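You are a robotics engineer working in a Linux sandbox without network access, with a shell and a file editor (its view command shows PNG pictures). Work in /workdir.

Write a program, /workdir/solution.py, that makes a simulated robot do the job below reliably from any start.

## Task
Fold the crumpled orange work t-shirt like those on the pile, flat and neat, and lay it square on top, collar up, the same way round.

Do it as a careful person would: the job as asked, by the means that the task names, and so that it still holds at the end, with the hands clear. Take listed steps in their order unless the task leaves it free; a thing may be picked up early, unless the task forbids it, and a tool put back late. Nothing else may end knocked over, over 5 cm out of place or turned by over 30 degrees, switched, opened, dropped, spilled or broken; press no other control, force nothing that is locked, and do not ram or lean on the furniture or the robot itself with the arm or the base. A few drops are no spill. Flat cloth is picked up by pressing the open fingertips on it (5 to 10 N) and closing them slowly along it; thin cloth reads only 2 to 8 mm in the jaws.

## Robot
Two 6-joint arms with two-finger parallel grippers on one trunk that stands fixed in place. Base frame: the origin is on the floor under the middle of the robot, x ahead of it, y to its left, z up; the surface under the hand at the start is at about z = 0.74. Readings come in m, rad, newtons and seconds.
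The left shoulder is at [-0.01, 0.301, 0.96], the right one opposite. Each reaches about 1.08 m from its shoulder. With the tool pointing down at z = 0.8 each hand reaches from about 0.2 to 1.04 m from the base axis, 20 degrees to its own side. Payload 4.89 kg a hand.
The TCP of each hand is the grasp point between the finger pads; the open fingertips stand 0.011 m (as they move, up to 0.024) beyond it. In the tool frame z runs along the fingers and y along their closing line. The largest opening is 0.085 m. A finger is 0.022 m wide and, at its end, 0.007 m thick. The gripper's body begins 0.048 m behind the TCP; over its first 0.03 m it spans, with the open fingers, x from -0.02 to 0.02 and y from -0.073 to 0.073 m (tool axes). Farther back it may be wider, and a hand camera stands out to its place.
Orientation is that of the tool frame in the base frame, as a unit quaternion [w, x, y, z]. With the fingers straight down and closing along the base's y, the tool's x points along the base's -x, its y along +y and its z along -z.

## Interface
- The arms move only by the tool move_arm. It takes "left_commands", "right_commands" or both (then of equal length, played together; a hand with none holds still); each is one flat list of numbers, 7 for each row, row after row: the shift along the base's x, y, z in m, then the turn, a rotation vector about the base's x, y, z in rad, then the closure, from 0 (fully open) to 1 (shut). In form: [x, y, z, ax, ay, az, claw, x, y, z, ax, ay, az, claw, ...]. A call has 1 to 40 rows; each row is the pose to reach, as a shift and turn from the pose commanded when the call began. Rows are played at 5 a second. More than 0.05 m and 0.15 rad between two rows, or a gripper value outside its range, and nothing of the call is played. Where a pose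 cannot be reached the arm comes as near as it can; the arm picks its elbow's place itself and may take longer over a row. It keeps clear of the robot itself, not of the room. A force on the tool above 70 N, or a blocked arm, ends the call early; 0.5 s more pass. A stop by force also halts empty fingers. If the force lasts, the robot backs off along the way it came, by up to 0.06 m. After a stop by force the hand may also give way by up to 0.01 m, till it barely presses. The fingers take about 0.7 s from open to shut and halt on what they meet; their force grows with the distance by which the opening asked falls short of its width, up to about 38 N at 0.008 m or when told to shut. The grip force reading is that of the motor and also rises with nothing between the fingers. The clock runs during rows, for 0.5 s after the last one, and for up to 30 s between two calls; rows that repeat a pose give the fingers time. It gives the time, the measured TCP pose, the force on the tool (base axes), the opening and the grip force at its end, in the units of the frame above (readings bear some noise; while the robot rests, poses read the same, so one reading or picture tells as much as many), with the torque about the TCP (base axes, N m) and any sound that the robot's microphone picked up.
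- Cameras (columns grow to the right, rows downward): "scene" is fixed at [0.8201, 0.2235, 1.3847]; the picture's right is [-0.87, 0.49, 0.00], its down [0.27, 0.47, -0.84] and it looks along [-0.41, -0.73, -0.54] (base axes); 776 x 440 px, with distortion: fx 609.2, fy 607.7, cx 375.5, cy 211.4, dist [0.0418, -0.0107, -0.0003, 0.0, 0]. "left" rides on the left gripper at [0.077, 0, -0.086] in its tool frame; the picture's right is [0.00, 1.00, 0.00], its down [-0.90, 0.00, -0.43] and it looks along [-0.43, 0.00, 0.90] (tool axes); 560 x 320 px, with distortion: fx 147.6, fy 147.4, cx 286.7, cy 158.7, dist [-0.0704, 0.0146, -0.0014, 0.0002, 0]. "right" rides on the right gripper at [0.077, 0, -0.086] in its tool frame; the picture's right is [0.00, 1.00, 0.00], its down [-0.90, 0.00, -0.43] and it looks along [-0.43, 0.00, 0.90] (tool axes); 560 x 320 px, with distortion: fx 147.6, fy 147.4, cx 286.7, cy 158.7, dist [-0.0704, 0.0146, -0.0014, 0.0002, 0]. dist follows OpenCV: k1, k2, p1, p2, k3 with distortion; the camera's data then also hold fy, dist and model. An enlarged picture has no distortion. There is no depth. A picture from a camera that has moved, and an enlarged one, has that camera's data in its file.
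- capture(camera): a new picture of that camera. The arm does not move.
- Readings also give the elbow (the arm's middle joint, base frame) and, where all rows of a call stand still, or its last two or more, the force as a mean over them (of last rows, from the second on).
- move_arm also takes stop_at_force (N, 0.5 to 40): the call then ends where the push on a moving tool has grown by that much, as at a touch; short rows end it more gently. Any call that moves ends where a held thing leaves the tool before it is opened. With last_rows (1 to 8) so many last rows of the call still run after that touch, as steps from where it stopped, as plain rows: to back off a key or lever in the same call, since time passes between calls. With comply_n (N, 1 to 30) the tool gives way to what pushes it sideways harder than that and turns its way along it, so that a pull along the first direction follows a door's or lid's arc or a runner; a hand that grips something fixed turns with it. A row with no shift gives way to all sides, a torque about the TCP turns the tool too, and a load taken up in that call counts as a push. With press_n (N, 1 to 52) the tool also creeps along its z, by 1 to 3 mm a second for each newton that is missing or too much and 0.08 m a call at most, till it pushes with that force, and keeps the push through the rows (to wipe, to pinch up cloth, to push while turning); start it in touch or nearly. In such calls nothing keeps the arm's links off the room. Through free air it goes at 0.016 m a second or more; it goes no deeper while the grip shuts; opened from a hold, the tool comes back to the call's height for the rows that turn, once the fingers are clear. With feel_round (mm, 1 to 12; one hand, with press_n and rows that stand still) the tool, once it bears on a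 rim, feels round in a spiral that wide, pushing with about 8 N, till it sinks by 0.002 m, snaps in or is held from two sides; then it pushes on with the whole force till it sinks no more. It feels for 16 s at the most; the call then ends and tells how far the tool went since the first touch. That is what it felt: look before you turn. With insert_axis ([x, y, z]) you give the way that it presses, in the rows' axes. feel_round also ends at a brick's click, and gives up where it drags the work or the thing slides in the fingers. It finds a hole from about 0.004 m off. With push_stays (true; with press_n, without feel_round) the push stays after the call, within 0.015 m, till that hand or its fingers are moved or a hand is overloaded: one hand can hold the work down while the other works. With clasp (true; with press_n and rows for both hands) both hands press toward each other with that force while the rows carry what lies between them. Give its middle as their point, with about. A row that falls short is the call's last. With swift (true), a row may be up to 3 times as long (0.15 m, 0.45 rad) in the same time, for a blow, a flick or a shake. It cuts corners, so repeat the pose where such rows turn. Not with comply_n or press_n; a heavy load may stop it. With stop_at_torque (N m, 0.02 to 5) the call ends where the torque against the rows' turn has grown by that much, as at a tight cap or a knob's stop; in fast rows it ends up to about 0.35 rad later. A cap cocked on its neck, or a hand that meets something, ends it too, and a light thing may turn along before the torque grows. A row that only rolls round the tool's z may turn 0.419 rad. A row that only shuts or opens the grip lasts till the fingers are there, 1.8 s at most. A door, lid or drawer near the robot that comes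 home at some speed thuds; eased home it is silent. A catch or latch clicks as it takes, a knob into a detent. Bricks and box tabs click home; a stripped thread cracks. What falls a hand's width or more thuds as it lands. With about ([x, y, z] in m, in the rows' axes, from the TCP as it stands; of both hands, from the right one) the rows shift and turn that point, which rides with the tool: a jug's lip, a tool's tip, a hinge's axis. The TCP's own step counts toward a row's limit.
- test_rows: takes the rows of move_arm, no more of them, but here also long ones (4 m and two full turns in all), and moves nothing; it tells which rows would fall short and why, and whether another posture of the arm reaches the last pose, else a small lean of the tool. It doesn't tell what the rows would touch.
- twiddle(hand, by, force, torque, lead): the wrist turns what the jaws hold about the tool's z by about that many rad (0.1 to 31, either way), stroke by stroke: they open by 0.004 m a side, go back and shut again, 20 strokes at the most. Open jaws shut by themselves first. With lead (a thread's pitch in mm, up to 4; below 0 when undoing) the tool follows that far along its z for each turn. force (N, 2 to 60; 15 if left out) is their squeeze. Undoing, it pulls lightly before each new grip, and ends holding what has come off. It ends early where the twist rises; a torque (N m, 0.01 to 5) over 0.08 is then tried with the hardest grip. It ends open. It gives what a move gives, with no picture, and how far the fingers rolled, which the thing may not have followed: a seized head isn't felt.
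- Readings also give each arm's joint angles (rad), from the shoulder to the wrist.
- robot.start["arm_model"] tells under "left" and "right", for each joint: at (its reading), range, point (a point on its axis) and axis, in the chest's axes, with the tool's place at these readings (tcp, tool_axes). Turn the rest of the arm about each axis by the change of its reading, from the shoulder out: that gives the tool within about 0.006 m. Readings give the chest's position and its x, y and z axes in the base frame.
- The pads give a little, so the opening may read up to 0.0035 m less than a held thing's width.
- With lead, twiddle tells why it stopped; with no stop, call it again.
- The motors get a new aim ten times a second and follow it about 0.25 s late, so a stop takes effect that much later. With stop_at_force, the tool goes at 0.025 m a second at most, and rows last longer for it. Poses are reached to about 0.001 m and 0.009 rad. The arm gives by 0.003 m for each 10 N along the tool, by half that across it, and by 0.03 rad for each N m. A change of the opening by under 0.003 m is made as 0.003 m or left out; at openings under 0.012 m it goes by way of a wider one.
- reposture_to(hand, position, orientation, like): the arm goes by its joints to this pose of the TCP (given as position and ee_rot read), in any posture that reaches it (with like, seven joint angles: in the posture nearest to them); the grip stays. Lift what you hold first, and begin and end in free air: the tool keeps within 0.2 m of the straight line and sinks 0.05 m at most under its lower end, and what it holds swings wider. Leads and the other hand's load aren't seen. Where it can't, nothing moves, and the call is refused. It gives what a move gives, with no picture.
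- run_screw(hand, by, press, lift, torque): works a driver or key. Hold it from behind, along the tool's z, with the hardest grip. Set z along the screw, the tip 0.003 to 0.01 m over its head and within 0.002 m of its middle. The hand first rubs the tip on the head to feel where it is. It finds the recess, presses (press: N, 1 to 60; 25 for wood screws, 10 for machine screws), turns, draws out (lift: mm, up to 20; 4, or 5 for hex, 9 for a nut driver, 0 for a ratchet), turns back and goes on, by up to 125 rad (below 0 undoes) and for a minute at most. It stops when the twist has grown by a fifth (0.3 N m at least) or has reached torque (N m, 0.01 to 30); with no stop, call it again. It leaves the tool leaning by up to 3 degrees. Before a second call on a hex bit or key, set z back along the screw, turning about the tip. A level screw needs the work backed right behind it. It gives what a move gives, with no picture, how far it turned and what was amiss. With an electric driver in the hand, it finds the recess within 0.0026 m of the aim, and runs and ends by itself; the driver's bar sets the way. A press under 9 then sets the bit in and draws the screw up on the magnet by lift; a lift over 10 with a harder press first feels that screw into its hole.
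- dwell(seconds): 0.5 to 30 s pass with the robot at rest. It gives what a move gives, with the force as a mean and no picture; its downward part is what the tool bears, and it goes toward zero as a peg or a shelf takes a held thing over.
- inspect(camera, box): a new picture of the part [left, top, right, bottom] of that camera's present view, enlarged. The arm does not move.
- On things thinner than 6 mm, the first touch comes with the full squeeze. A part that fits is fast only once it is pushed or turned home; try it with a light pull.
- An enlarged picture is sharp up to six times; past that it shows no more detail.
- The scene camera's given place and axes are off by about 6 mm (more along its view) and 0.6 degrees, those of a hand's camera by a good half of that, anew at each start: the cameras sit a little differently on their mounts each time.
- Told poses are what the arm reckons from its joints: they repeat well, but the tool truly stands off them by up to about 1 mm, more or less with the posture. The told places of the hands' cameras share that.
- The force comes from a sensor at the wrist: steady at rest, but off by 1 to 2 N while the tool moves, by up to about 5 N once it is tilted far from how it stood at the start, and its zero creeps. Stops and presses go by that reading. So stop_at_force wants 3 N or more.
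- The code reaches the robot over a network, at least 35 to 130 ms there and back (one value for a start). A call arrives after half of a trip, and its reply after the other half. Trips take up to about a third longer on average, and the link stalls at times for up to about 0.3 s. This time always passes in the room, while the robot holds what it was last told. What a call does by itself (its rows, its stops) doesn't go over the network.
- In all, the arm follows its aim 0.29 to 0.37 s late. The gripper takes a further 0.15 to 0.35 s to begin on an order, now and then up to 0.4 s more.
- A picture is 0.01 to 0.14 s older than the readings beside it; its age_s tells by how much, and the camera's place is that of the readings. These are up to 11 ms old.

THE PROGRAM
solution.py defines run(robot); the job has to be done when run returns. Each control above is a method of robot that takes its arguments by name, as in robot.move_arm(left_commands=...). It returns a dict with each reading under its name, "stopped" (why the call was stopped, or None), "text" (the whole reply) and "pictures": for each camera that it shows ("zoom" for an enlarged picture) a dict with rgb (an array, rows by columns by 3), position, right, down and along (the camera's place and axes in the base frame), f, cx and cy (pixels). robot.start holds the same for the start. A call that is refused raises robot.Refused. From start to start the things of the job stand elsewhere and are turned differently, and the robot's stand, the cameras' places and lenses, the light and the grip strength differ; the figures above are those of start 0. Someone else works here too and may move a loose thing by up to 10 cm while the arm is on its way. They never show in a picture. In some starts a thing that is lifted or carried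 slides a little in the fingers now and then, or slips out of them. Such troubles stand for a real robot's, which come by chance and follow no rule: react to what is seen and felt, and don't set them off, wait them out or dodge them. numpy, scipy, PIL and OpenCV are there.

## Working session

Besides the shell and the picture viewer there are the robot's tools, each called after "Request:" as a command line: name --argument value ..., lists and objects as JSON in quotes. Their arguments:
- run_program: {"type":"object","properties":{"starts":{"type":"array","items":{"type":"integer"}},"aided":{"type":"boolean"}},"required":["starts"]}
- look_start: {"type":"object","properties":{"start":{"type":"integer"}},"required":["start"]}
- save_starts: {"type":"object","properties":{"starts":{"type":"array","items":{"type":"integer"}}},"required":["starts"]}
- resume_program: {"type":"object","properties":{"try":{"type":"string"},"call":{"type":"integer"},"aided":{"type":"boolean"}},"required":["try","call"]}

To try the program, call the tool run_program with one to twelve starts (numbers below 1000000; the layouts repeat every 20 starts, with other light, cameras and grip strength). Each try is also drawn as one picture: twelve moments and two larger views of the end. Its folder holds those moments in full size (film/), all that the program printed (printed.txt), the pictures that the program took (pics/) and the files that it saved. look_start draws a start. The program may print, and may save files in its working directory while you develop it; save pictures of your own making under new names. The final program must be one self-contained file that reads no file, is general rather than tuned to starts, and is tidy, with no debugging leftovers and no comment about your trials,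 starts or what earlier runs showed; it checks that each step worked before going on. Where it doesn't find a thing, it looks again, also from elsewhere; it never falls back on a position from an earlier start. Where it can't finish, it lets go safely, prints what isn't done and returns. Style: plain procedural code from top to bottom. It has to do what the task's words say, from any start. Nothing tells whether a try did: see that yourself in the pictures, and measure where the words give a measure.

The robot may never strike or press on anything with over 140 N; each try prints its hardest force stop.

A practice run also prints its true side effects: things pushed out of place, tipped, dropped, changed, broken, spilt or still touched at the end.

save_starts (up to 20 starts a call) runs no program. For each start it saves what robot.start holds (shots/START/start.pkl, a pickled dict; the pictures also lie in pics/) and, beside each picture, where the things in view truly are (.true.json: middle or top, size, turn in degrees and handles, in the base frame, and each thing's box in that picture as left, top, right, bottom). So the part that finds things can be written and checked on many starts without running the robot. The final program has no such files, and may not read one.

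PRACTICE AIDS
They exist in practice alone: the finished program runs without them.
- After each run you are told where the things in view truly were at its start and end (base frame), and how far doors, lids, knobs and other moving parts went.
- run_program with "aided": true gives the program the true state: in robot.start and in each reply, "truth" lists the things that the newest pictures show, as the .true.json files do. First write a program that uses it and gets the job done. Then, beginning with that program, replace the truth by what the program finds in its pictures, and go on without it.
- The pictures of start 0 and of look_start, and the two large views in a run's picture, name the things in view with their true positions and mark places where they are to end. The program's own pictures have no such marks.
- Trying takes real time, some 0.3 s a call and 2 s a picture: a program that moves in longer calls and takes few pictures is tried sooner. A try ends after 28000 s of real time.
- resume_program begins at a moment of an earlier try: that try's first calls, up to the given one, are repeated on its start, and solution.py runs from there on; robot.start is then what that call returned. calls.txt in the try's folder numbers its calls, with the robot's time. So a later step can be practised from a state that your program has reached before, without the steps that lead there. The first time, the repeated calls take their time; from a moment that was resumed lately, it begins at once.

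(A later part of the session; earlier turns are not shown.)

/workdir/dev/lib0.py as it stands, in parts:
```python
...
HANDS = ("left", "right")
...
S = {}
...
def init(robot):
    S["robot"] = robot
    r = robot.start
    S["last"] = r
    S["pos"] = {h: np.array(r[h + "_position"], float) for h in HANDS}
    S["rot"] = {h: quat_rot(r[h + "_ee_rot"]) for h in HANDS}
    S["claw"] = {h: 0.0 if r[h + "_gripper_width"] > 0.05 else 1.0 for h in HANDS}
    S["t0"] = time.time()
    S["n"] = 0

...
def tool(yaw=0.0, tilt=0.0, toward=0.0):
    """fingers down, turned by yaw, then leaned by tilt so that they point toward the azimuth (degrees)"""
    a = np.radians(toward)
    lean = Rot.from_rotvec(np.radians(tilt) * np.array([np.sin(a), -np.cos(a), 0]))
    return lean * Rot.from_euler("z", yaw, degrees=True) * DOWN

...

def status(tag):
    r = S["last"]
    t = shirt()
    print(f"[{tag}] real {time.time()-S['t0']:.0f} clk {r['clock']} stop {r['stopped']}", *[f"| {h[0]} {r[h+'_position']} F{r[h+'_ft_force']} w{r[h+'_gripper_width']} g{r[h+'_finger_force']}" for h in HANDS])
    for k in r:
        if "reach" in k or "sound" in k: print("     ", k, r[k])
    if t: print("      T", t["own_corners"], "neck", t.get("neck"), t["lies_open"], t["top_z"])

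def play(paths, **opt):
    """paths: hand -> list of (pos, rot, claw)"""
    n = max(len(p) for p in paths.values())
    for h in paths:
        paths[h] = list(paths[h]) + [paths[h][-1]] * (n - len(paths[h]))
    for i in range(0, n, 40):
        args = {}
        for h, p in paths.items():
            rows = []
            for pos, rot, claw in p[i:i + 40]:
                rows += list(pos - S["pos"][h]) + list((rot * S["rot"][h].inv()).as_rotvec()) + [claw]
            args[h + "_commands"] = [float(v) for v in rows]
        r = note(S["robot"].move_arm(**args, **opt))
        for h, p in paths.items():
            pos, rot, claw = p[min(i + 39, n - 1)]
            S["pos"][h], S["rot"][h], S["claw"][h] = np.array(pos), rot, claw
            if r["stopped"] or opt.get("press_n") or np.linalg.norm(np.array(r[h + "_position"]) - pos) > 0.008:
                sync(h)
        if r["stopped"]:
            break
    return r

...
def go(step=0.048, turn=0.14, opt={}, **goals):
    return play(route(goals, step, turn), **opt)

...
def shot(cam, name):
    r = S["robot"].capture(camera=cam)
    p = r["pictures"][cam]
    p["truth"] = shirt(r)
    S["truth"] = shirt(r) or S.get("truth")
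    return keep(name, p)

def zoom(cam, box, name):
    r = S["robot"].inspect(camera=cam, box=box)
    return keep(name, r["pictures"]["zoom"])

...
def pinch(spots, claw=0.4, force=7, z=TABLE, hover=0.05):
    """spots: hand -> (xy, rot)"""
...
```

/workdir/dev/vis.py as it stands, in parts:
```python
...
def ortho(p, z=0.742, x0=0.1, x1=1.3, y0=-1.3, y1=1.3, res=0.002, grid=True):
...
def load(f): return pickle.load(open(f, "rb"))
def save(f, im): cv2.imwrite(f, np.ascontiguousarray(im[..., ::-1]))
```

Request:
run_program --starts '[2,11,16,14,17,18]' --aided true

```text
start 2: the program ran to its end; ended at 64 s after 25 calls; force stops 0; side effects: none; picture: runs/005_start2/film.png
truly, at the start (base frame, m): orange work t-shirt middle [0.621, 0.05, 0.781], its own corners (two of the hem, then the upper outer ends) [[0.488, 0.1, 0.742], [0.622, 0.069, 0.741], [0.532, -0.023, 0.743], [0.556, 0.132, 0.741]], the middle of its top edge [0.761, 0.035, 0.749], 13% lying open; folded orange t-shirt middle [0.67, -0.474, 0.769], turned -89.0 degrees
truly, at the end (base frame, m): orange work t-shirt middle [0.509, 0.06, 0.753], its own corners (two of the hem, then the upper outer ends) [[0.507, 0.45, 0.744], [0.668, 0.173, 0.742], [0.411, -0.269, 0.764], [0.71, 0.102, 0.769]], the middle of its top edge [0.421, -0.049, 0.743], 32% lying open
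 l [0.5999, 0.4501, 0.9004] F[-0.9, -0.7, -1.1] w0.0065 g26.9 | r [0.7177, 0.1614, 0.7661] F[0.2, 0.4, 2.5] w0.0517 g1.0
      T [[0.552, 0.232, 0.778], [0.627, 0.339, 0.766], [0.661, 0.161, 0.749], [0.514, 0.177, 0.741]] neck [0.586, 0.157, 0.744] 0.21 0.918
[pinched] real 535 clk 27.2 stop None | l [0.5997, 0.45, 0.9003] F[-0.6, -0.5, -1.1] w0.0065 g26.8 | r [0.7175, 0.1615, 0.7694] F[0.0, 2.0, 6.4] w0.0061 g16.7
      T [[0.552, 0.232, 0.778], [0.627, 0.339, 0.766], [0.689, 0.15, 0.743], [0.514, 0.177, 0.741]] neck [0.591, 0.156, 0.744] 0.21 0.918
[lift2] real 590 clk 37.5 stop None | l [0.4993, 0.5495, 1.15] F[-0.6, 0.2, 0.4] w0.0851 g0.0 | r [0.5987, 0.0949, 1.6515] F[0.3, -0.6, -1.0] w0.0049 g37.3
      right hand out of reach, approached as far as the arm can row 25 (row 25: joint 3 at its end (1 is at the shoulder); short by 0.025 m and 0.052 rad)
      T [[0.634, 0.082, 0.922], [0.692, 0.167, 1.137], [0.617, 0.136, 1.637], [0.557, 0.156, 1.068]] neck [0.616, 0.044, 1.406] 0.06 1.664
[lay2] real 616 clk 42.3 stop None | l [0.6499, 0.2501, 1.1505] F[-0.7, 0.3, 0.5] w0.0851 g0.1 | r [0.6004, -0.4003, 1.1006] F[-0.1, -0.3, -0.2] w0.0046 g38.0
      T [[0.618, 0.025, 0.743], [0.7, -0.125, 0.759], [0.605, -0.384, 1.051], [0.561, -0.069, 0.741]] neck [0.581, -0.376, 0.821] 0.18 1.101
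[pre] real 656 clk 46.9 stop None | l [0.6166, -0.0002, 0.7652] F[-0.8, 0.1, 0.2] w0.0513 g0.0 | r [0.6006, -0.3998, 1.1005] F[-0.2, 0.0, -0.1] w0.0046 g38.0
      T [[0.616, 0.026, 0.742], [0.7, -0.125, 0.759], [0.605, -0.384, 1.051], [0.562, -0.069, 0.741]] neck [0.581, -0.376, 0.821] 0.18 1.101
[pinched] real 679 clk 50.7 stop None | l [0.618, -0.0009, 0.7663] F[0.1, 0.4, 5.2] w0.0042 g37.7 | r [0.6005, -0.3998, 1.1006] F[-0.1, 0.2, 0.1] w0.0046 g38.0
      T [[0.613, 0.025, 0.741], [0.7, -0.125, 0.759], [0.605, -0.384, 1.051], [0.562, -0.07, 0.741]] neck [0.581, -0.376, 0.821] 0.18 1.101
[both] real 708 clk 55.4 stop None | l [0.6978, 0.4978, 1.398] F[-2.3, -10.0, -0.5] w0.0053 g37.9 | r [0.6998, -0.2956, 1.4016] F[0.0, 9.9, -0.2] w0.0053 g37.7
      T [[0.7, 0.496, 1.362], [0.764, 0.172, 1.137], [0.709, -0.265, 1.379], [0.825, 0.125, 1.178]] neck [0.701, -0.03, 1.365] 0.16 1.414
[laid] real 736 clk 63.5 stop None | l [0.5982, 0.301, 1.2963] F[-1.0, -0.6, -0.7] w0.0851 g0.0 | r [0.5998, -0.2003, 1.3002] F[0.5, -0.4, 0.0] w0.0847 g0.1
      T [[0.507, 0.45, 0.744], [0.668, 0.173, 0.742], [0.411, -0.269, 0.764], [0.71, 0.102, 0.769]] neck [0.421, -0.049, 0.743] 0.32 0.788

start 11: the program ran to its end; ended at 63 s after 25 calls; force stops 0; side effects: none; picture: runs/005_start11/film.png
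truly, at the start (base frame, m): orange work t-shirt middle [0.579, -0.058, 0.781], its own corners (two of the hem, then the upper outer ends) [[0.441, -0.021, 0.742], [0.578, -0.039, 0.741], [0.497, -0.139, 0.743], [0.506, 0.018, 0.741]], the middle of its top edge [0.719, -0.06, 0.749], 13% lying open; folded orange t-shirt middle [0.57, -0.474, 0.769], turned -89.0 degrees; folded orange t-shirt middle [0.576, -0.482, 0.749], turned -91.0 degrees
truly, at the end (base frame, m): orange work t-shirt middle [0.482, 0.082, 0.745], its own corners (two of the hem, then the upper outer ends) [[0.609, 0.144, 0.747], [0.322, 0.495, 0.743], [0.784, 0.22, 0.742], [0.331, -0.262, 0.741]], the middle of its top edge [0.652, -0.124, 0.742], 65% lying open
63, 0.207, 0.754], [0.509, 0.357, 0.748], [0.574, 0.196, 0.768], [0.419, 0.081, 0.741]] neck [0.648, 0.125, 0.76] 0.27 0.919
[pre] real 463 clk 19.1 stop None | l [0.4994, 0.4497, 0.9] F[0.7, -0.3, -0.2] w0.0096 g29.7 | r [0.3942, 0.103, 0.7652] F[-0.4, 0.2, 0.7] w0.0514 g0.1
      T [[0.363, 0.207, 0.755], [0.509, 0.357, 0.747], [0.574, 0.196, 0.768], [0.419, 0.081, 0.741]] neck [0.648, 0.125, 0.76] 0.27 0.919
[pinched] real 507 clk 22.8 stop None | l [0.4994, 0.4497, 0.9] F[0.5, -0.6, -0.3] w0.0096 g29.6 | r [0.3954, 0.1032, 0.767] F[2.0, -0.2, 8.4] w0.003 g34.8
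      T [[0.363, 0.208, 0.755], [0.509, 0.357, 0.747], [0.574, 0.196, 0.768], [0.398, 0.081, 0.741]] neck [0.648, 0.125, 0.76] 0.27 0.919
[lift2] real 568 clk 32.7 stop None | l [0.5, 0.55, 1.1498] F[-0.3, 0.0, 0.4] w0.0851 g0.0 | r [0.4986, 0.0996, 1.6767] F[-0.6, 0.0, -1.6] w0.0022 g35.0
      T [[0.636, 0.19, 1.183], [0.465, 0.173, 0.955], [0.596, 0.068, 1.061], [0.503, 0.145, 1.664]] neck [0.489, 0.041, 1.31] 0.09 1.688
[lay2] real 592 clk 37.2 stop None | l [0.5498, 0.2495, 1.1498] F[-0.1, 0.1, 0.3] w0.0851 g0.1 | r [0.4988, -0.4004, 1.0967] F[-1.3, 0.7, 0.8] w0.0022 g35.0
      T [[0.626, -0.168, 0.762], [0.438, 0.096, 0.742], [0.518, -0.014, 0.741], [0.49, -0.375, 1.057]] neck [0.488, -0.329, 0.752] 0.21 1.097
[pre] real 609 clk 41.7 stop None | l [0.4465, 0.0789, 0.7654] F[-0.3, 0.1, 0.7] w0.0507 g0.0 | r [0.4986, -0.4002, 1.0966] F[-0.8, -0.5, -0.6] w0.0022 g35.1
      T [[0.626, -0.168, 0.762], [0.438, 0.096, 0.742], [0.518, -0.014, 0.741], [0.489, -0.375, 1.057]] neck [0.489, -0.329, 0.752] 0.21 1.097
[pinched] real 657 clk 49.6 stop None | l [0.4463, 0.0789, 0.7669] F[-0.8, -1.3, 7.4] w0.0033 g13.2 | r [0.4986, -0.4003, 1.0966] F[-0.6, -0.3, -0.2] w0.0022 g34.4
      T [[0.626, -0.168, 0.762], [0.447, 0.099, 0.747], [0.518, -0.014, 0.741], [0.489, -0.375, 1.057]] neck [0.489, -0.329, 0.752] 0.2 1.097
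[both] real 682 clk 54.5 stop None | l [0.6999, 0.4997, 1.3992] F[0.6, -5.4, -1.7] w0.0033 g12.9 | r [0.6985, -0.2984, 1.3979] F[-0.5, 4.5, -0.1] w0.0022 g34.5
      T [[0.809, 0.15, 1.151], [0.698, 0.493, 1.376], [0.763, 0.238, 0.959], [0.7, -0.266, 1.365]] neck [0.757, -0.108, 1.076] 0.16 1.415
[laid] real 711 clk 62.9 stop None | l [0.5001, 0.3005, 1.2974] F[0.0, 0.1, -0.2] w0.0851 g0.0 | r [0.4986, -0.2004, 1.2965] F[0.6, -0.9, -0.8] w0.0851 g0.1
      T [[0.609, 0.144, 0.747], [0.322, 0.495, 0.743], [0.784, 0.22, 0.742], [0.331, -0.262, 0.741]] neck [0.652, -0.124, 0.742] 0.65 0.763

start 16: the program ran to its end; ended at 70 s after 25 calls; force stops 0; side effects: none; picture: runs/005_start16/film.png
truly, at the start (base frame, m): orange work t-shirt middle [0.499, -0.054, 0.781], its own corners (two of the hem, then the upper outer ends) [[0.357, -0.068, 0.742], [0.492, -0.037, 0.741], [0.451, -0.159, 0.743], [0.404, -0.009, 0.741]], the middle of its top edge [0.631, -0.006, 0.749], 13% lying open; folded orange t-shirt middle [0.57, -0.474, 0.769], turned -89.0 degrees; folded orange t-shirt middle [0.576, -0.482, 0.749], turned -91.0 degrees
truly, at the end (base frame, m): orange work t-shirt middle [0.487, 0.065, 0.746], its own corners (two of the hem, then the upper outer ends) [[0.618, 0.151, 0.759], [0.388, 0.445, 0.76], [0.78, 0.222, 0.743], [0.326, -0.303, 0.747]], the middle of its top edge [0.657, -0.13, 0.742], 62% lying open
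      T [[0.503, 0.233, 0.75], [0.526, 0.364, 0.762], [0.63, 0.24, 0.77], [0.51, 0.111, 0.745]] neck [0.603, 0.206, 0.743] 0.19 0.923
[pre] real 486 clk 20.0 stop None | l [0.4996, 0.4497, 0.8997] F[0.3, -1.3, -0.3] w0.0109 g32.0 | r [0.5091, 0.1364, 0.7653] F[0.0, 0.0, 1.0] w0.0508 g0.1
      T [[0.503, 0.233, 0.75], [0.526, 0.364, 0.762], [0.629, 0.24, 0.77], [0.51, 0.11, 0.742]] neck [0.603, 0.206, 0.743] 0.19 0.922
[pinched] real 553 clk 28.4 stop None | l [0.4995, 0.4497, 0.8998] F[0.3, -1.0, -0.2] w0.0109 g32.1 | r [0.5093, 0.1367, 0.7669] F[-0.2, -1.0, 7.1] w0.005 g10.2
      T [[0.507, 0.232, 0.75], [0.526, 0.364, 0.762], [0.632, 0.242, 0.771], [0.509, 0.108, 0.756]] neck [0.606, 0.209, 0.743] 0.18 0.922
[lift2] real 603 clk 38.2 stop None | l [0.4997, 0.5499, 1.1499] F[0.4, -0.6, -0.3] w0.0851 g0.3 | r [0.4996, 0.0991, 1.6761] F[0.0, -2.7, -2.5] w0.0043 g8.6
      T [[0.559, 0.049, 1.169], [0.581, 0.22, 0.947], [0.593, 0.07, 1.01], [0.488, 0.119, 1.658]] neck [0.453, 0.092, 1.346] 0.09 1.687
[lay2] real 637 clk 42.8 stop None | l [0.5494, 0.2501, 1.1504] F[0.0, 0.6, 0.1] w0.0851 g0.0 | r [0.4996, -0.4007, 1.0971] F[-1.2, -0.3, 0.4] w0.0043 g8.2
      T [[0.589, -0.164, 0.761], [0.537, 0.165, 0.742], [0.579, -0.025, 0.741], [0.478, -0.396, 1.078]] neck [0.537, -0.323, 0.75] 0.24 1.097
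[pre] real 658 clk 47.3 stop None | l [0.5353, 0.14, 0.7655] F[0.4, -0.2, -0.1] w0.0508 g0.0 | r [0.4999, -0.4003, 1.0969] F[-0.7, -0.4, 0.5] w0.0043 g7.9
      T [[0.589, -0.164, 0.761], [0.539, 0.161, 0.742], [0.579, -0.025, 0.741], [0.478, -0.396, 1.078]] neck [0.537, -0.323, 0.75] 0.24 1.096
[pinched] real 693 clk 55.6 stop None | l [0.5353, 0.1395, 0.7658] F[-0.8, 0.1, 5.6] w0.0043 g9.2 | r [0.4998, -0.4004, 1.097] F[-0.5, -0.5, 0.5] w0.0043 g8.1
      T [[0.589, -0.164, 0.761], [0.543, 0.159, 0.742], [0.579, -0.025, 0.741], [0.478, -0.396, 1.078]] neck [0.537, -0.323, 0.75] 0.23 1.097
[both] real 718 clk 61.2 stop None | l [0.6999, 0.4996, 1.3989] F[2.5, -6.0, 0.9] w0.0036 g35.1 | r [0.7002, -0.298, 1.3982] F[-1.6, 3.6, 0.5] w0.005 g10.1
      T [[0.753, 0.17, 1.15], [0.704, 0.509, 1.371], [0.707, 0.227, 0.967], [0.688, -0.293, 1.372]] neck [0.738, -0.118, 1.087] 0.14 1.416
[laid] real 742 clk 69.4 stop None | l [0.4992, 0.3004, 1.2978] F[0.4, -0.1, 0.2] w0.0848 g0.1 | r [0.4997, -0.2007, 1.2967] F[0.0, -0.8, 0.2] w0.0848 g0.2
      T [[0.618, 0.151, 0.759], [0.388, 0.445, 0.76], [0.78, 0.222, 0.743], [0.326, -0.303, 0.747]] neck [0.657, -0.13, 0.742] 0.62 0.78

start 14: the program ran to its end; ended at 60 s after 25 calls; force stops 0; side effects: none; picture: runs/005_start14/film.png
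truly, at the start (base frame, m): orange work t-shirt middle [0.548, 0.072, 0.781], its own corners (two of the hem, then the upper outer ends) [[0.406, 0.087, 0.742], [0.545, 0.09, 0.741], [0.48, -0.021, 0.743], [0.465, 0.135, 0.741]], the middle of its top edge [0.687, 0.092, 0.749], 13% lying open; folded orange t-shirt middle [0.62, -0.424, 0.769], turned -89.0 degrees; folded orange t-shirt middle [0.626, -0.432, 0.749], turned -91.0 degrees
truly, at the end (base frame, m): orange work t-shirt middle [0.444, 0.181, 0.753], its own corners (two of the hem, then the upper outer ends) [[0.643, 0.29, 0.743], [0.372, 0.536, 0.742], [0.651, 0.22, 0.741], [0.443, -0.13, 0.75]], the middle of its top edge [0.454, -0.054, 0.742], 39% lying open
lk 18.5 stop None | l [0.5496, 0.4997, 0.8995] F[0.4, -0.1, -1.0] w0.0086 g30.8 | r [0.5307, 0.1857, 0.767] F[-0.8, 0.3, 4.7] w0.0511 g0.0
      T [[0.549, 0.28, 0.752], [0.564, 0.396, 0.759], [0.635, 0.229, 0.777], [0.529, 0.16, 0.741]] neck [0.588, 0.249, 0.742] 0.19 0.917
[pinched] real 505 clk 23.0 stop None | l [0.5495, 0.4997, 0.8996] F[0.2, -0.1, -0.3] w0.0086 g31.4 | r [0.5307, 0.1855, 0.7708] F[0.3, 0.5, 7.1] w0.0051 g31.7
      T [[0.55, 0.28, 0.75], [0.564, 0.396, 0.759], [0.636, 0.23, 0.778], [0.531, 0.162, 0.756]] neck [0.59, 0.246, 0.742] 0.18 0.917
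[lift2] real 576 clk 33.0 stop None | l [0.4998, 0.5497, 1.1496] F[0.2, -0.3, 0.4] w0.085 g0.1 | r [0.5489, 0.1442, 1.6465] F[-2.4, -2.4, -0.1] w0.0047 g31.7
      right hand out of reach, approached as far as the arm can row 25 (row 25: joint 3 at its end (1 is at the shoulder); short by 0.031 m and 0.07 rad)
      T [[0.682, 0.106, 1.15], [0.641, 0.204, 0.949], [0.497, 0.146, 1.163], [0.543, 0.162, 1.625]] neck [0.557, 0.196, 1.535] 0.08 1.657
[lay2] real 603 clk 37.6 stop None | l [0.5996, 0.3001, 1.1502] F[0.2, -0.2, 0.3] w0.085 g0.1 | r [0.5501, -0.3505, 1.1005] F[0.1, 0.8, 0.1] w0.0043 g31.5
      T [[0.688, -0.2, 0.749], [0.634, 0.11, 0.742], [0.491, -0.175, 0.747], [0.533, -0.351, 1.078]] neck [0.532, -0.314, 0.98] 0.2 1.099
[pre] real 634 clk 42.0 stop None | l [0.6292, 0.0855, 0.7653] F[0.2, 0.3, 0.4] w0.0507 g0.0 | r [0.5504, -0.3502, 1.1001] F[0.3, 0.6, -0.1] w0.0043 g31.7
      T [[0.688, -0.201, 0.749], [0.634, 0.11, 0.742], [0.491, -0.174, 0.747], [0.533, -0.35, 1.078]] neck [0.533, -0.313, 0.979] 0.2 1.099
[pinched] real 653 clk 46.3 stop None | l [0.6292, 0.0848, 0.7652] F[-1.4, 0.8, 7.6] w0.0039 g31.7 | r [0.5502, -0.3501, 1.1002] F[0.2, 0.4, 0.1] w0.0043 g31.7
      T [[0.688, -0.2, 0.749], [0.628, 0.114, 0.745], [0.491, -0.174, 0.747], [0.533, -0.35, 1.078]] neck [0.533, -0.313, 0.979] 0.19 1.099
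[both] real 680 clk 51.5 stop None | l [0.7002, 0.5475, 1.3993] F[0.8, -14.1, -1.1] w0.0043 g31.5 | r [0.7003, -0.2459, 1.4006] F[-0.3, 12.3, 0.5] w0.0047 g31.8
      T [[0.75, 0.222, 1.167], [0.696, 0.546, 1.366], [0.738, 0.162, 1.107], [0.694, -0.246, 1.374]] neck [0.715, -0.166, 1.297] 0.18 1.419
[laid] real 715 clk 59.9 stop None | l [0.5496, 0.3006, 1.2973] F[0.0, -0.6, -0.5] w0.085 g0.2 | r [0.5504, -0.2001, 1.3004] F[0.0, 0.0, 0.0] w0.085 g0.0
      T [[0.643, 0.29, 0.743], [0.372, 0.536, 0.742], [0.651, 0.22, 0.741], [0.443, -0.13, 0.75]] neck [0.454, -0.054, 0.742] 0.39 0.784

start 17: the program ran to its end; ended at 60 s after 25 calls; force stops 0; side effects: none; picture: runs/005_start17/film.png
truly, at the start (base frame, m): orange work t-shirt middle [0.646, 0.049, 0.781], its own corners (two of the hem, then the upper outer ends) [[0.506, 0.075, 0.742], [0.644, 0.067, 0.741], [0.571, -0.038, 0.743], [0.567, 0.118, 0.741]], the middle of its top edge [0.786, 0.058, 0.749], 13% lying open; folded orange t-shirt middle [0.67, -0.474, 0.769], turned -89.0 degrees; folded orange t-shirt middle [0.676, -0.482, 0.749], turned -91.0 degrees
truly, at the end (base frame, m): orange work t-shirt middle [0.49, 0.262, 0.75], its own corners (two of the hem, then the upper outer ends) [[0.684, 0.259, 0.747], [0.42, 0.525, 0.742], [0.622, 0.401, 0.741], [0.356, -0.004, 0.674]], the middle of its top edge [0.578, 0.069, 0.745], 35% lying open
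18.7 stop None | l [0.5996, 0.45, 0.8996] F[0.2, -0.2, -0.5] w0.01 g20.9 | r [0.5321, 0.1501, 0.7658] F[-0.1, -0.3, 0.3] w0.0508 g0.0
      T [[0.581, 0.233, 0.77], [0.625, 0.353, 0.769], [0.682, 0.188, 0.771], [0.531, 0.13, 0.741]] neck [0.702, 0.174, 0.742] 0.19 0.921
[pinched] real 506 clk 22.3 stop None | l [0.5995, 0.45, 0.8997] F[0.0, 0.0, -0.5] w0.01 g20.5 | r [0.5329, 0.1502, 0.7662] F[-0.1, -0.3, 7.5] w0.0053 g21.4
      T [[0.578, 0.233, 0.767], [0.625, 0.353, 0.769], [0.68, 0.188, 0.77], [0.532, 0.131, 0.75]] neck [0.695, 0.17, 0.742] 0.18 0.921
[lift2] real 572 clk 32.5 stop None | l [0.5, 0.5501, 1.1498] F[0.1, 0.1, -0.2] w0.0853 g0.1 | r [0.5976, 0.0948, 1.6545] F[0.3, 0.3, -1.5] w0.0045 g22.0
      right hand out of reach, approached as far as the arm can row 25 (row 25: joint 3 at its end (1 is at the shoulder); short by 0.021 m and 0.035 rad)
      T [[0.58, 0.09, 1.166], [0.718, 0.096, 0.941], [0.656, 0.102, 1.014], [0.596, 0.111, 1.639]] neck [0.559, 0.163, 1.356] 0.09 1.67
[lay2] real 597 clk 37.5 stop None | l [0.6498, 0.2497, 1.1499] F[-0.2, 0.1, -0.1] w0.0853 g0.1 | r [0.6004, -0.3994, 1.1004] F[-0.2, 0.7, -0.4] w0.004 g21.6
      T [[0.64, -0.232, 0.741], [0.75, 0.006, 0.745], [0.657, -0.056, 0.741], [0.59, -0.399, 1.079]] neck [0.605, -0.347, 0.782] 0.21 1.096
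[pre] real 617 clk 42.1 stop None | l [0.737, -0.0058, 0.7673] F[0.2, 0.2, 4.6] w0.052 g0.7 | r [0.6002, -0.3992, 1.1005] F[-0.2, -0.1, -1.1] w0.004 g22.3
      T [[0.64, -0.232, 0.741], [0.751, 0.005, 0.746], [0.657, -0.055, 0.741], [0.59, -0.399, 1.079]] neck [0.605, -0.347, 0.782] 0.2 1.096
[pinched] real 648 clk 45.5 stop None | l [0.7374, -0.006, 0.7706] F[-0.8, 0.1, 6.2] w0.0067 g12.0 | r [0.6001, -0.3993, 1.1006] F[-0.3, -0.1, -1.1] w0.004 g21.6
      T [[0.64, -0.232, 0.741], [0.74, 0.007, 0.746], [0.658, -0.055, 0.741], [0.59, -0.399, 1.08]] neck [0.605, -0.347, 0.782] 0.2 1.096
[both] real 679 clk 51.0 stop None | l [0.6981, 0.4937, 1.3979] F[-0.5, -20.7, -0.4] w0.0053 g21.5 | r [0.7004, -0.2916, 1.4003] F[-0.2, 20.6, -1.0] w0.0055 g21.6
      T [[0.772, 0.182, 1.145], [0.705, 0.495, 1.37], [0.663, 0.302, 1.072], [0.705, -0.292, 1.379]] neck [0.716, -0.048, 1.14] 0.16 1.406
[laid] real 715 clk 59.7 stop None | l [0.5992, 0.3001, 1.2957] F[-0.2, 0.7, 0.1] w0.0848 g0.0 | r [0.6002, -0.2076, 1.2998] F[-0.3, -0.1, -0.2] w0.0853 g0.1
      T [[0.684, 0.259, 0.747], [0.42, 0.525, 0.742], [0.622, 0.401, 0.741], [0.356, -0.004, 0.674]] neck [0.578, 0.069, 0.745] 0.35 0.801

start 18: the program ran to its end; ended at 71 s after 25 calls; force stops 0; side effects: work tee is still touched; picture: runs/005_start18/film.png
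truly, at the start (base frame, m): orange work t-shirt middle [0.386, -0.004, 0.781], its own corners (two of the hem, then the upper outer ends) [[0.273, 0.083, 0.742], [0.393, 0.013, 0.741], [0.279, -0.048, 0.743], [0.348, 0.093, 0.741]], the middle of its top edge [0.515, -0.061, 0.749], 13% lying open; folded orange t-shirt middle [0.47, -0.474, 0.769], turned -89.0 degrees; folded orange t-shirt middle [0.476, -0.482, 0.749], turned -91.0 degrees
truly, at the end (base frame, m): orange work t-shirt middle [0.43, 0.086, 0.774], its own corners (two of the hem, then the upper outer ends) [[0.507, 0.182, 0.755], [0.293, 0.503, 0.818], [0.731, 0.209, 0.745], [0.286, -0.3, 0.806]], the middle of its top edge [0.588, -0.121, 0.742], 59% lying open; folded orange t-shirt middle [0.47, -0.474, 0.769], turned -89.0 degrees; folded orange t-shirt middle [0.476, -0.482, 0.749], turned -91.0 degrees
41, 0.761], [0.503, 0.342, 0.768], [0.568, 0.163, 0.783], [0.448, 0.15, 0.744]] neck [0.549, 0.233, 0.741] 0.19 0.924
[pinched] real 556 clk 31.9 stop None | l [0.4996, 0.4501, 0.9001] F[0.2, -0.2, 0.1] w0.0071 g16.8 | r [0.453, 0.1675, 0.7649] F[-0.2, 1.5, 6.3] w0.0037 g12.9
      T [[0.401, 0.24, 0.76], [0.503, 0.343, 0.768], [0.568, 0.163, 0.783], [0.455, 0.151, 0.745]] neck [0.549, 0.233, 0.741] 0.19 0.924
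[lift2] real 610 clk 42.0 stop None | l [0.4997, 0.5499, 1.1503] F[0.3, 0.5, -0.1] w0.0853 g0.2 | r [0.5002, 0.099, 1.6764] F[-1.9, -0.1, -1.1] w0.0037 g13.0
      T [[0.523, 0.14, 1.185], [0.458, 0.176, 0.957], [0.57, 0.063, 1.02], [0.505, 0.118, 1.659]] neck [0.464, 0.144, 1.345] 0.09 1.695
[lay2] real 648 clk 46.6 stop None | l [0.5496, 0.2502, 1.1501] F[0.1, 0.8, 0.1] w0.0853 g0.1 | r [0.4994, -0.401, 1.0967] F[0.2, -0.6, 0.5] w0.0037 g12.9
      T [[0.502, -0.171, 0.755], [0.453, 0.06, 0.742], [0.563, -0.129, 0.744], [0.491, -0.402, 1.072]] neck [0.445, -0.334, 0.783] 0.23 1.111
[pre] real 672 clk 51.4 stop None | l [0.4552, 0.0352, 0.7657] F[0.6, 0.6, 1.7] w0.0507 g0.0 | r [0.4996, -0.4007, 1.0966] F[-0.3, -0.3, 0.0] w0.0037 g12.9
      T [[0.502, -0.171, 0.755], [0.454, 0.059, 0.742], [0.563, -0.129, 0.744], [0.491, -0.402, 1.072]] neck [0.444, -0.334, 0.784] 0.23 1.111
[pinched] real 712 clk 60.4 stop None | l [0.4549, 0.035, 0.7666] F[-0.6, 0.2, 8.4] w0.0085 g3.9 | r [0.4995, -0.4007, 1.0967] F[-0.3, -0.3, -0.1] w0.0037 g12.7
      T [[0.502, -0.171, 0.755], [0.46, 0.055, 0.747], [0.563, -0.129, 0.744], [0.491, -0.402, 1.072]] neck [0.444, -0.333, 0.784] 0.22 1.111
[both] real 737 clk 66.0 stop None | l [0.7008, 0.4988, 1.3989] F[-0.3, -7.4, 0.2] w0.0037 g28.5 | r [0.7005, -0.2975, 1.3977] F[-0.7, 7.3, 0.3] w0.0031 g32.8
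      T [[0.768, 0.186, 1.196], [0.698, 0.503, 1.368], [0.735, 0.218, 0.971], [0.703, -0.299, 1.372]] neck [0.743, -0.114, 1.107] 0.13 1.422
[laid] real 754 clk 70.5 stop None | l [0.3142, 0.4996, 0.8401] F[0.9, -6.9, 0.3] w0.0037 g28.6 | r [0.3008, -0.2993, 0.8283] F[1.1, 7.4, 1.0] w0.0031 g33.1
      left hand out of reach, approached as far as the arm can row 18 (row 18: the arm would meet the robot's body; short by 0.036 m and 0.052 rad)
      right hand out of reach, approached as far as the arm can row 18 (row 18: the arm would meet the robot's body; short by 0.017 m and 0.017 rad)
      T [[0.507, 0.182, 0.755], [0.293, 0.504, 0.818], [0.731, 0.209, 0.745], [0.286, -0.3, 0.807]] neck [0.588, -0.121, 0.742] 0.59 0.841
```

```bash
cd /workdir; ls -la --time-style=full-iso runs/005*/printed.txt; cat runs/005_start2/printed.txt
```

```text
-rw-r--r-- 1 agent agent 3266 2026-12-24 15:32:28.929078060 +0000 runs/005_start11/printed.txt
-rw-r--r-- 1 agent agent 3390 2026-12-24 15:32:51.981633960 +0000 runs/005_start14/printed.txt
-rw-r--r-- 1 agent agent 3246 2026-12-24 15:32:59.817739653 +0000 runs/005_start16/printed.txt
-rw-r--r-- 1 agent agent 3411 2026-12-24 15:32:34.164194531 +0000 runs/005_start17/printed.txt
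-rw-r--r-- 1 agent agent 3561 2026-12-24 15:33:11.270775564 +0000 runs/005_start18/printed.txt
-rw-r--r-- 1 agent agent 3421 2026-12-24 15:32:59.274126709 +0000 runs/005_start2/printed.txt
[shut] real 128 clk 6.0 stop None | l [0.6201, 0.0499, 0.8351] F[-0.5, -1.0, 0.4] w0.0072 g29.8 | r [0.5001, -0.4502, 1.1498] F[-0.2, 0.4, 0.1] w0.0851 g0.1
      T [[0.487, 0.1, 0.742], [0.622, 0.069, 0.741], [0.532, -0.023, 0.745], [0.556, 0.132, 0.741]] neck [0.761, 0.035, 0.749] 0.13 0.853
[lift] real 223 clk 9.8 stop None | l [0.5993, 0.0004, 1.5006] F[0.3, -0.1, -0.2] w0.0068 g27.5 | r [0.5, -0.4502, 1.1499] F[-0.2, -0.1, -0.4] w0.0851 g0.1
      T [[0.613, -0.049, 1.212], [0.668, -0.038, 1.333], [0.66, -0.019, 1.128], [0.553, -0.049, 1.091]] neck [0.614, 0.029, 1.059] 0.09 1.525
[lay] real 343 clk 14.3 stop None | l [0.5997, 0.4505, 0.9] F[-0.3, -0.5, -0.7] w0.0065 g27.1 | r [0.6498, -0.0999, 1.1498] F[0.1, 0.1, 0.0] w0.0851 g0.1
      T [[0.552, 0.232, 0.778], [0.627, 0.339, 0.766], [0.662, 0.164, 0.762], [0.514, 0.177, 0.741]] neck [0.586, 0.157, 0.744] 0.21 0.918
[pre] real 449 clk 18.9 stop None | l [0.5999, 0.4501, 0.9004] F[-0.9, -0.7, -1.1] w0.0065 g26.9 | r [0.7177, 0.1614, 0.7661] F[0.2, 0.4, 2.5] w0.0517 g1.0
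      T [[0.552, 0.232, 0.778], [0.627, 0.339, 0.766], [0.661, 0.161, 0.749], [0.514, 0.177, 0.741]] neck [0.586, 0.157, 0.744] 0.21 0.918
[pinched] real 535 clk 27.2 stop None | l [0.5997, 0.45, 0.9003] F[-0.6, -0.5, -1.1] w0.0065 g26.8 | r [0.7175, 0.1615, 0.7694] F[0.0, 2.0, 6.4] w0.0061 g16.7
      T [[0.552, 0.232, 0.778], [0.627, 0.339, 0.766], [0.689, 0.15, 0.743], [0.514, 0.177, 0.741]] neck [0.591, 0.156, 0.744] 0.21 0.918
[lift2] real 590 clk 37.5 stop None | l [0.4993, 0.5495, 1.15] F[-0.6, 0.2, 0.4] w0.0851 g0.0 | r [0.5987, 0.0949, 1.6515] F[0.3, -0.6, -1.0] w0.0049 g37.3
      right hand out of reach, approached as far as the arm can row 25 (row 25: joint 3 at its end (1 is at the shoulder); short by 0.025 m and 0.052 rad)
      T [[0.634, 0.082, 0.922], [0.692, 0.167, 1.137], [0.617, 0.136, 1.637], [0.557, 0.156, 1.068]] neck [0.616, 0.044, 1.406] 0.06 1.664
[lay2] real 616 clk 42.3 stop None | l [0.6499, 0.2501, 1.1505] F[-0.7, 0.3, 0.5] w0.0851 g0.1 | r [0.6004, -0.4003, 1.1006] F[-0.1, -0.3, -0.2] w0.0046 g38.0
      T [[0.618, 0.025, 0.743], [0.7, -0.125, 0.759], [0.605, -0.384, 1.051], [0.561, -0.069, 0.741]] neck [0.581, -0.376, 0.821] 0.18 1.101
[pre] real 656 clk 46.9 stop None | l [0.6166, -0.0002, 0.7652] F[-0.8, 0.1, 0.2] w0.0513 g0.0 | r [0.6006, -0.3998, 1.1005] F[-0.2, 0.0, -0.1] w0.0046 g38.0
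      T [[0.616, 0.026, 0.742], [0.7, -0.125, 0.759], [0.605, -0.384, 1.051], [0.562, -0.069, 0.741]] neck [0.581, -0.376, 0.821] 0.18 1.101
[pinched] real 679 clk 50.7 stop None | l [0.618, -0.0009, 0.7663] F[0.1, 0.4, 5.2] w0.0042 g37.7 | r [0.6005, -0.3998, 1.1006] F[-0.1, 0.2, 0.1] w0.0046 g38.0
      T [[0.613, 0.025, 0.741], [0.7, -0.125, 0.759], [0.605, -0.384, 1.051], [0.562, -0.07, 0.741]] neck [0.581, -0.376, 0.821] 0.18 1.101
[both] real 708 clk 55.4 stop None | l [0.6978, 0.4978, 1.398] F[-2.3, -10.0, -0.5] w0.0053 g37.9 | r [0.6998, -0.2956, 1.4016] F[0.0, 9.9, -0.2] w0.0053 g37.7
      T [[0.7, 0.496, 1.362], [0.764, 0.172, 1.137], [0.709, -0.265, 1.379], [0.825, 0.125, 1.178]] neck [0.701, -0.03, 1.365] 0.16 1.414
[laid] real 736 clk 63.5 stop None | l [0.5982, 0.301, 1.2963] F[-1.0, -0.6, -0.7] w0.0851 g0.0 | r [0.5998, -0.2003, 1.3002] F[0.5, -0.4, 0.0] w0.0847 g0.1
      T [[0.507, 0.45, 0.744], [0.668, 0.173, 0.742], [0.411, -0.269, 0.764], [0.71, 0.102, 0.769]] neck [0.421, -0.049, 0.743] 0.32 0.788
```

```bash
cd /workdir/dev; python3 -c "
from vis import *
ims=[]
for s in (2,11,16,14,17):
    d=f'../runs/005_start{s}/'
    ims.append(ortho(load(d+'l5.pkl'),x0=0.2,x1=1.0,y0=-0.45,y1=0.7,res=0.002))
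ims.append(ims[0]*0)
save('../pics/o1.png',np.vstack([np.hstack(ims[:3]),np.hstack(ims[3:])]))
"
```

```text
(no output)
```

View /workdir/pics/o1.png

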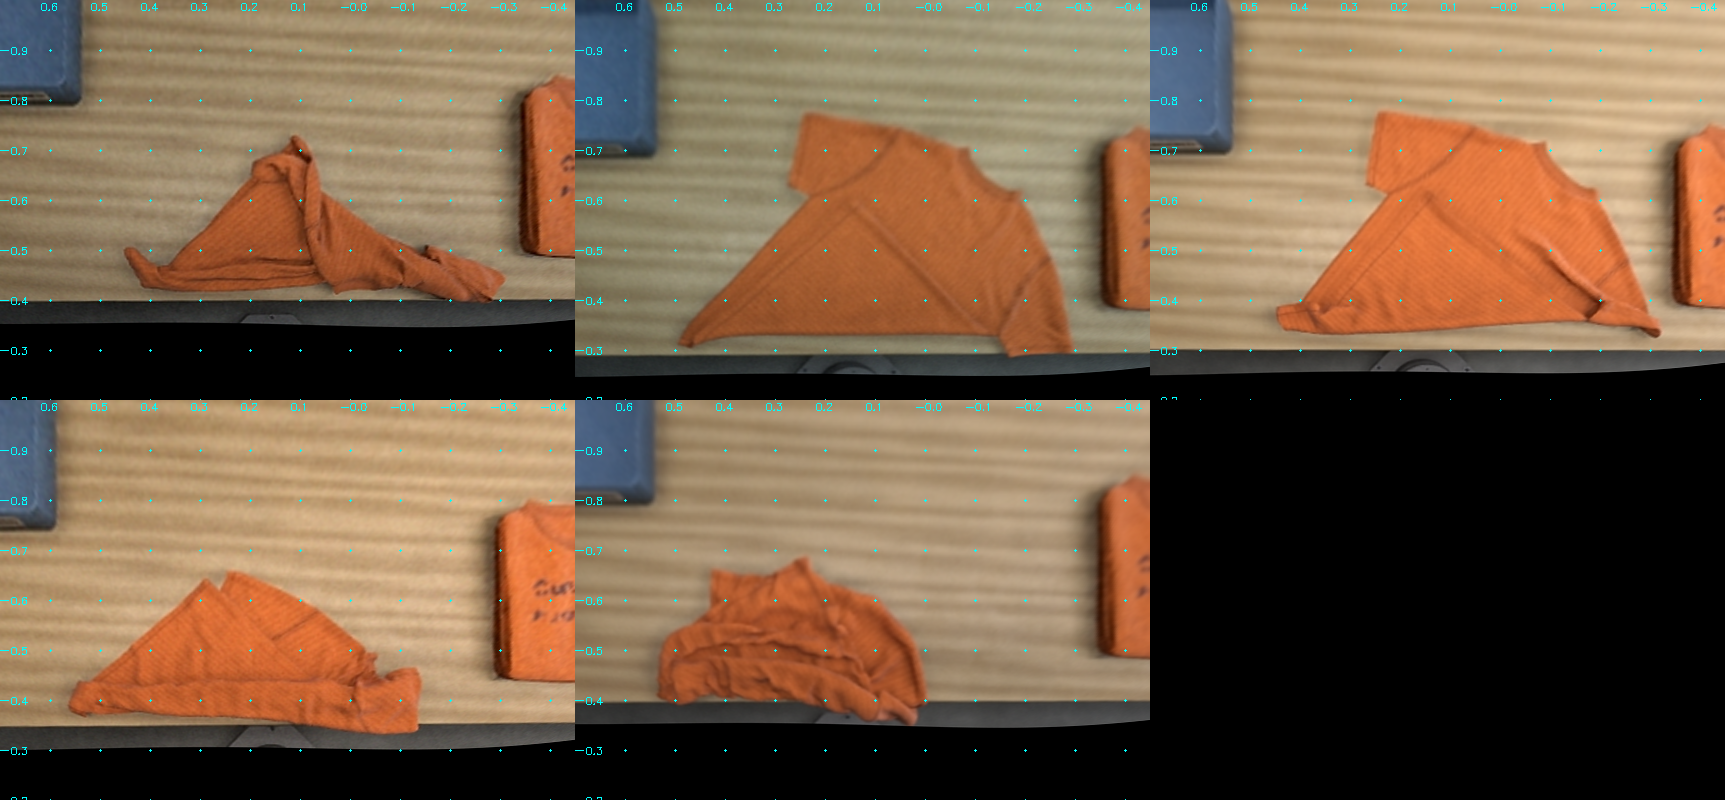

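View /workdir/runs/005_start11/film.png

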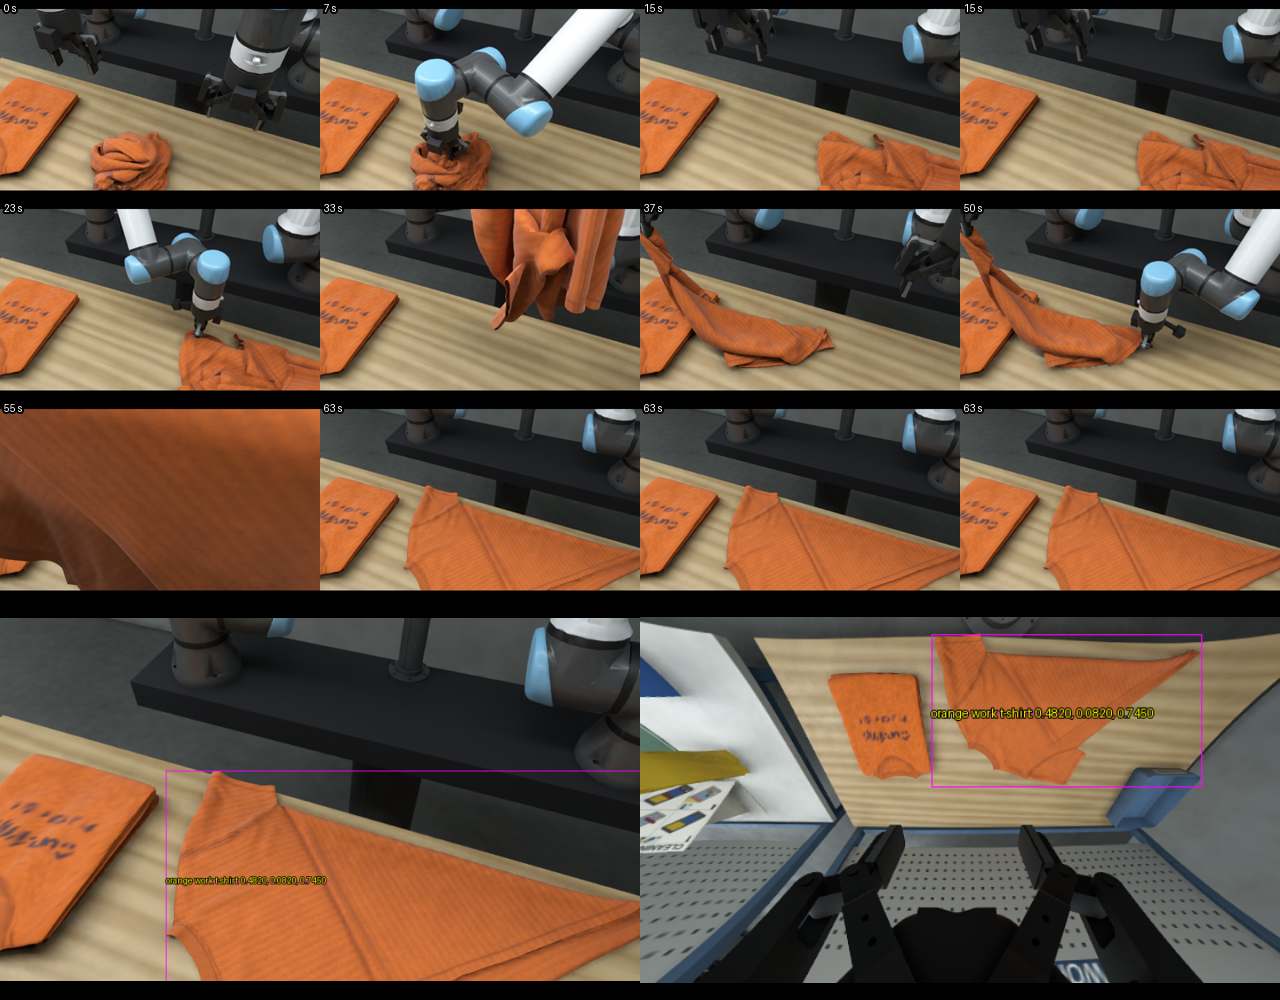

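```bash
cd /workdir && python3 - <<'EOF'
s=open('dev/lib0.py').read()
s=s.replace('''    r = robot.start
    S["last"] = r''','''    r = robot.start
    if "left_position" not in r: r = robot.dwell(seconds=0.5)
    S["log"] = open("log.txt", "w")
    S["last"] = r''')
a=s.index('def status'); b=s.index('def play')
s=s[:a]+s[a:b].replace('print(','log(')+'''def log(*a):
    print(*a, file=S["log"], flush=True)

'''+s[b:]
s+='''
def release(hands, claw=0.4):
    go(**{h: [(None, None, claw), (None, None, claw)] for h in hands})

def look(name, x=0.62, y=0.1, z=1.25, hand="right"):
    other = "left" if hand == "right" else "right"
    sg = 1 if hand == "right" else -1
    go(**{hand: [(S["pos"][hand] + [0, 0, 0.06],), ([x, y, z], tool(0, 0, 0), 0), ()], other: [(S["pos"][other] + [0, 0, 0.06],), ([0.4, sg * 0.65, 1.15], tool())]})
    shot(hand, name); zoom(hand, [140, 10, 430, 175], name + "z")
    status(name)
'''
open('dev/lib0.py','w').write(s)
EOF
cat > dev/e4.py <<'EOF'

def run(robot):
    init(robot)
    look("a", 0.55, 0.05, 1.28)
    A = np.array([0.322, 0.495]); C = np.array([0.784, 0.22])
    d = (C - A) / np.linalg.norm(C - A)
    yaw = np.degrees(np.arctan2(d[1], d[0]))
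    pa = A + [0.02, -0.035]; pc = C + [-0.03, -0.015]
    go(left=[([0.4, 0.48, 0.9], tool(yaw + 90))], right=[([0.7, 0.1, 0.95], tool(yaw + 90))])
    pinch({"left": (pa, tool(yaw + 90)), "right": (pc, tool(yaw + 90))}, claw=0.45)
    L = np.linalg.norm(pc - pa) + 0.01
    go(left=[(None, None, 1.0)], right=[(None, None, 1.0)]); status("shut")
    yc = 0.08
    go(left=[([0.4, 0.46, 0.95],), ([0.72, yc + L / 2, 1.42], tool(0, 40, 0)), (), ()], right=[([0.76, 0.15, 0.95],), ([0.72, yc - L / 2, 1.42], tool(0, 40, 0))]); status("up")
    shot("scene", "hang"); shot("left", "hangl")
    go(left=[([0.93, yc + L / 2, 1.3], tool(0, 50, 0)), ([0.42, yc + L / 2, 0.80], tool()), ([0.36, yc + L / 2, 0.772],)], right=[([0.9, yc - L / 2, 1.3], tool(0, 50, 0)), ([0.38, yc - L / 2, 0.80], tool()), ([0.32, yc - L / 2, 0.772],)]); status("down")
    release(HANDS)
    look("b", 0.6, 0.05, 1.28)
EOF
cat dev/lib0.py dev/e4.py > solution.py
```

```text
(no output)
```

Request:
resume_program --try "runs/005_start11" --call 25 --aided true

```text
start 11: the program ran to its end; ended at 99 s after 16 calls; force stops 0; side effects: none; picture: runs/006_start11/film.png
truly, at the start (base frame, m): orange work t-shirt middle [0.579, -0.058, 0.781], its own corners (two of the hem, then the upper outer ends) [[0.441, -0.021, 0.742], [0.578, -0.039, 0.741], [0.497, -0.139, 0.743], [0.506, 0.018, 0.741]], the middle of its top edge [0.719, -0.06, 0.749], 13% lying open; folded orange t-shirt middle [0.57, -0.474, 0.769], turned -89.0 degrees; folded orange t-shirt middle [0.576, -0.482, 0.749], turned -91.0 degrees
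truly, at the end (base frame, m): orange work t-shirt middle [0.55, 0.029, 0.745], its own corners (two of the hem, then the upper outer ends) [[0.67, 0.181, 0.742], [0.364, 0.351, 0.742], [0.36, -0.177, 0.751], [0.649, -0.031, 0.741]], the middle of its top edge [0.599, -0.263, 0.742], 73% lying open
```

```bash
cd /workdir; ls runs; cat runs/006*/log.txt
```

```text
002_start1
003_start2
004_start11
004_start16
004_start2
005_start11
005_start14
005_start16
005_start17
005_start18
005_start2
006_start11
[a] real 3 clk 66.4 stop None | l [0.4001, 0.6501, 1.1505] F[-0.1, -0.3, 0.4] w0.0851 g0.1 | r [0.5501, 0.0504, 1.2801] F[0.2, -0.1, 0.0] w0.0851 g0.1
      T [[0.609, 0.144, 0.747], [0.322, 0.495, 0.743], [0.784, 0.22, 0.742], [0.331, -0.262, 0.741]] neck [0.652, -0.124, 0.742] 0.65 0.763
[pre] real 8 clk 71.7 stop None | l [0.3425, 0.4595, 0.7811] F[0.3, 0.1, 0.7] w0.0462 g0.0 | r [0.7495, 0.1976, 0.7963] F[-0.6, 0.0, -0.6] w0.0466 g0.2
      right hand out of reach, approached as far as the arm can row 2 (row 2: joint 3 at its end (1 is at the shoulder); short by 0.011 m and 0.0 rad)
      T [[0.609, 0.144, 0.747], [0.322, 0.495, 0.743], [0.784, 0.22, 0.742], [0.331, -0.262, 0.741]] neck [0.652, -0.124, 0.742] 0.65 0.763
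[pinched] real 56 clk 81.8 stop None | l [0.3432, 0.4597, 0.7681] F[0.2, -0.2, 7.5] w0.0044 g34.8 | r [0.7499, 0.1984, 0.766] F[-1.0, -1.0, 7.3] w0.0037 g14.3
      T [[0.613, 0.145, 0.747], [0.328, 0.484, 0.746], [0.778, 0.223, 0.746], [0.33, -0.262, 0.741]] neck [0.652, -0.123, 0.742] 0.65 0.763
[shut] real 62 clk 82.7 stop None | l [0.3431, 0.4596, 0.7683] F[0.3, 0.0, 5.8] w0.0044 g34.3 | r [0.7498, 0.1984, 0.7661] F[-0.8, -1.0, 6.2] w0.0037 g14.0
      T [[0.613, 0.145, 0.747], [0.328, 0.484, 0.746], [0.778, 0.223, 0.746], [0.33, -0.262, 0.741]] neck [0.652, -0.123, 0.742] 0.65 0.763
[up] real 70 clk 84.3 stop None | l [0.3995, 0.4596, 0.9473] F[0.4, -0.8, -0.2] w0.0044 g34.4 | r [0.7581, 0.1517, 0.9342] F[-0.9, 0.4, -1.1] w0.0037 g14.1
      right hand out of reach, approached as far as the arm can row 4 (row 4: joint 3 at its end (1 is at the shoulder); short by 0.012 m and 0.0 rad)
      T [[0.64, 0.158, 0.82], [0.392, 0.483, 0.906], [0.784, 0.178, 0.911], [0.311, -0.22, 0.745]] neck [0.665, -0.096, 0.742] 0.57 0.94
[down] real 104 clk 91.7 stop None | l [0.3603, 0.328, 0.7733] F[1.3, -0.8, 4.1] w0.0044 g34.7 | r [0.3202, -0.1672, 0.7715] F[0.4, 0.6, 1.1] w0.0037 g13.8
      T [[0.671, 0.181, 0.742], [0.376, 0.353, 0.742], [0.357, -0.174, 0.749], [0.65, -0.031, 0.741]] neck [0.599, -0.262, 0.742] 0.72 0.765
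[b] real 122 clk 98.2 stop None | l [0.3995, 0.6505, 1.1512] F[0.3, 0.0, -0.3] w0.0507 g0.1 | r [0.5966, 0.0474, 1.274] F[0.2, -0.3, 0.7] w0.0851 g0.1
      right hand out of reach, approached as far as the arm can row 14 (row 14: joint 3 at its end (1 is at the shoulder); short by 0.007 m and 0.0 rad)
      T [[0.67, 0.181, 0.742], [0.364, 0.351, 0.742], [0.36, -0.177, 0.751], [0.649, -0.031, 0.741]] neck [0.599, -0.263, 0.742] 0.73 0.771
```

```bash
cd /workdir/dev; python3 -c "
from vis import *
d='../runs/006_start11/'
a=ortho(load(d+'az.pkl'),x0=0.25,x1=0.9,y0=-0.4,y1=0.55,res=0.00115)
b=ortho(load(d+'bz.pkl'),x0=0.25,x1=0.9,y0=-0.4,y1=0.55,res=0.00115)
save('../pics/o1.png',np.hstack([a,b]))
"
```

```text
(no output)
```

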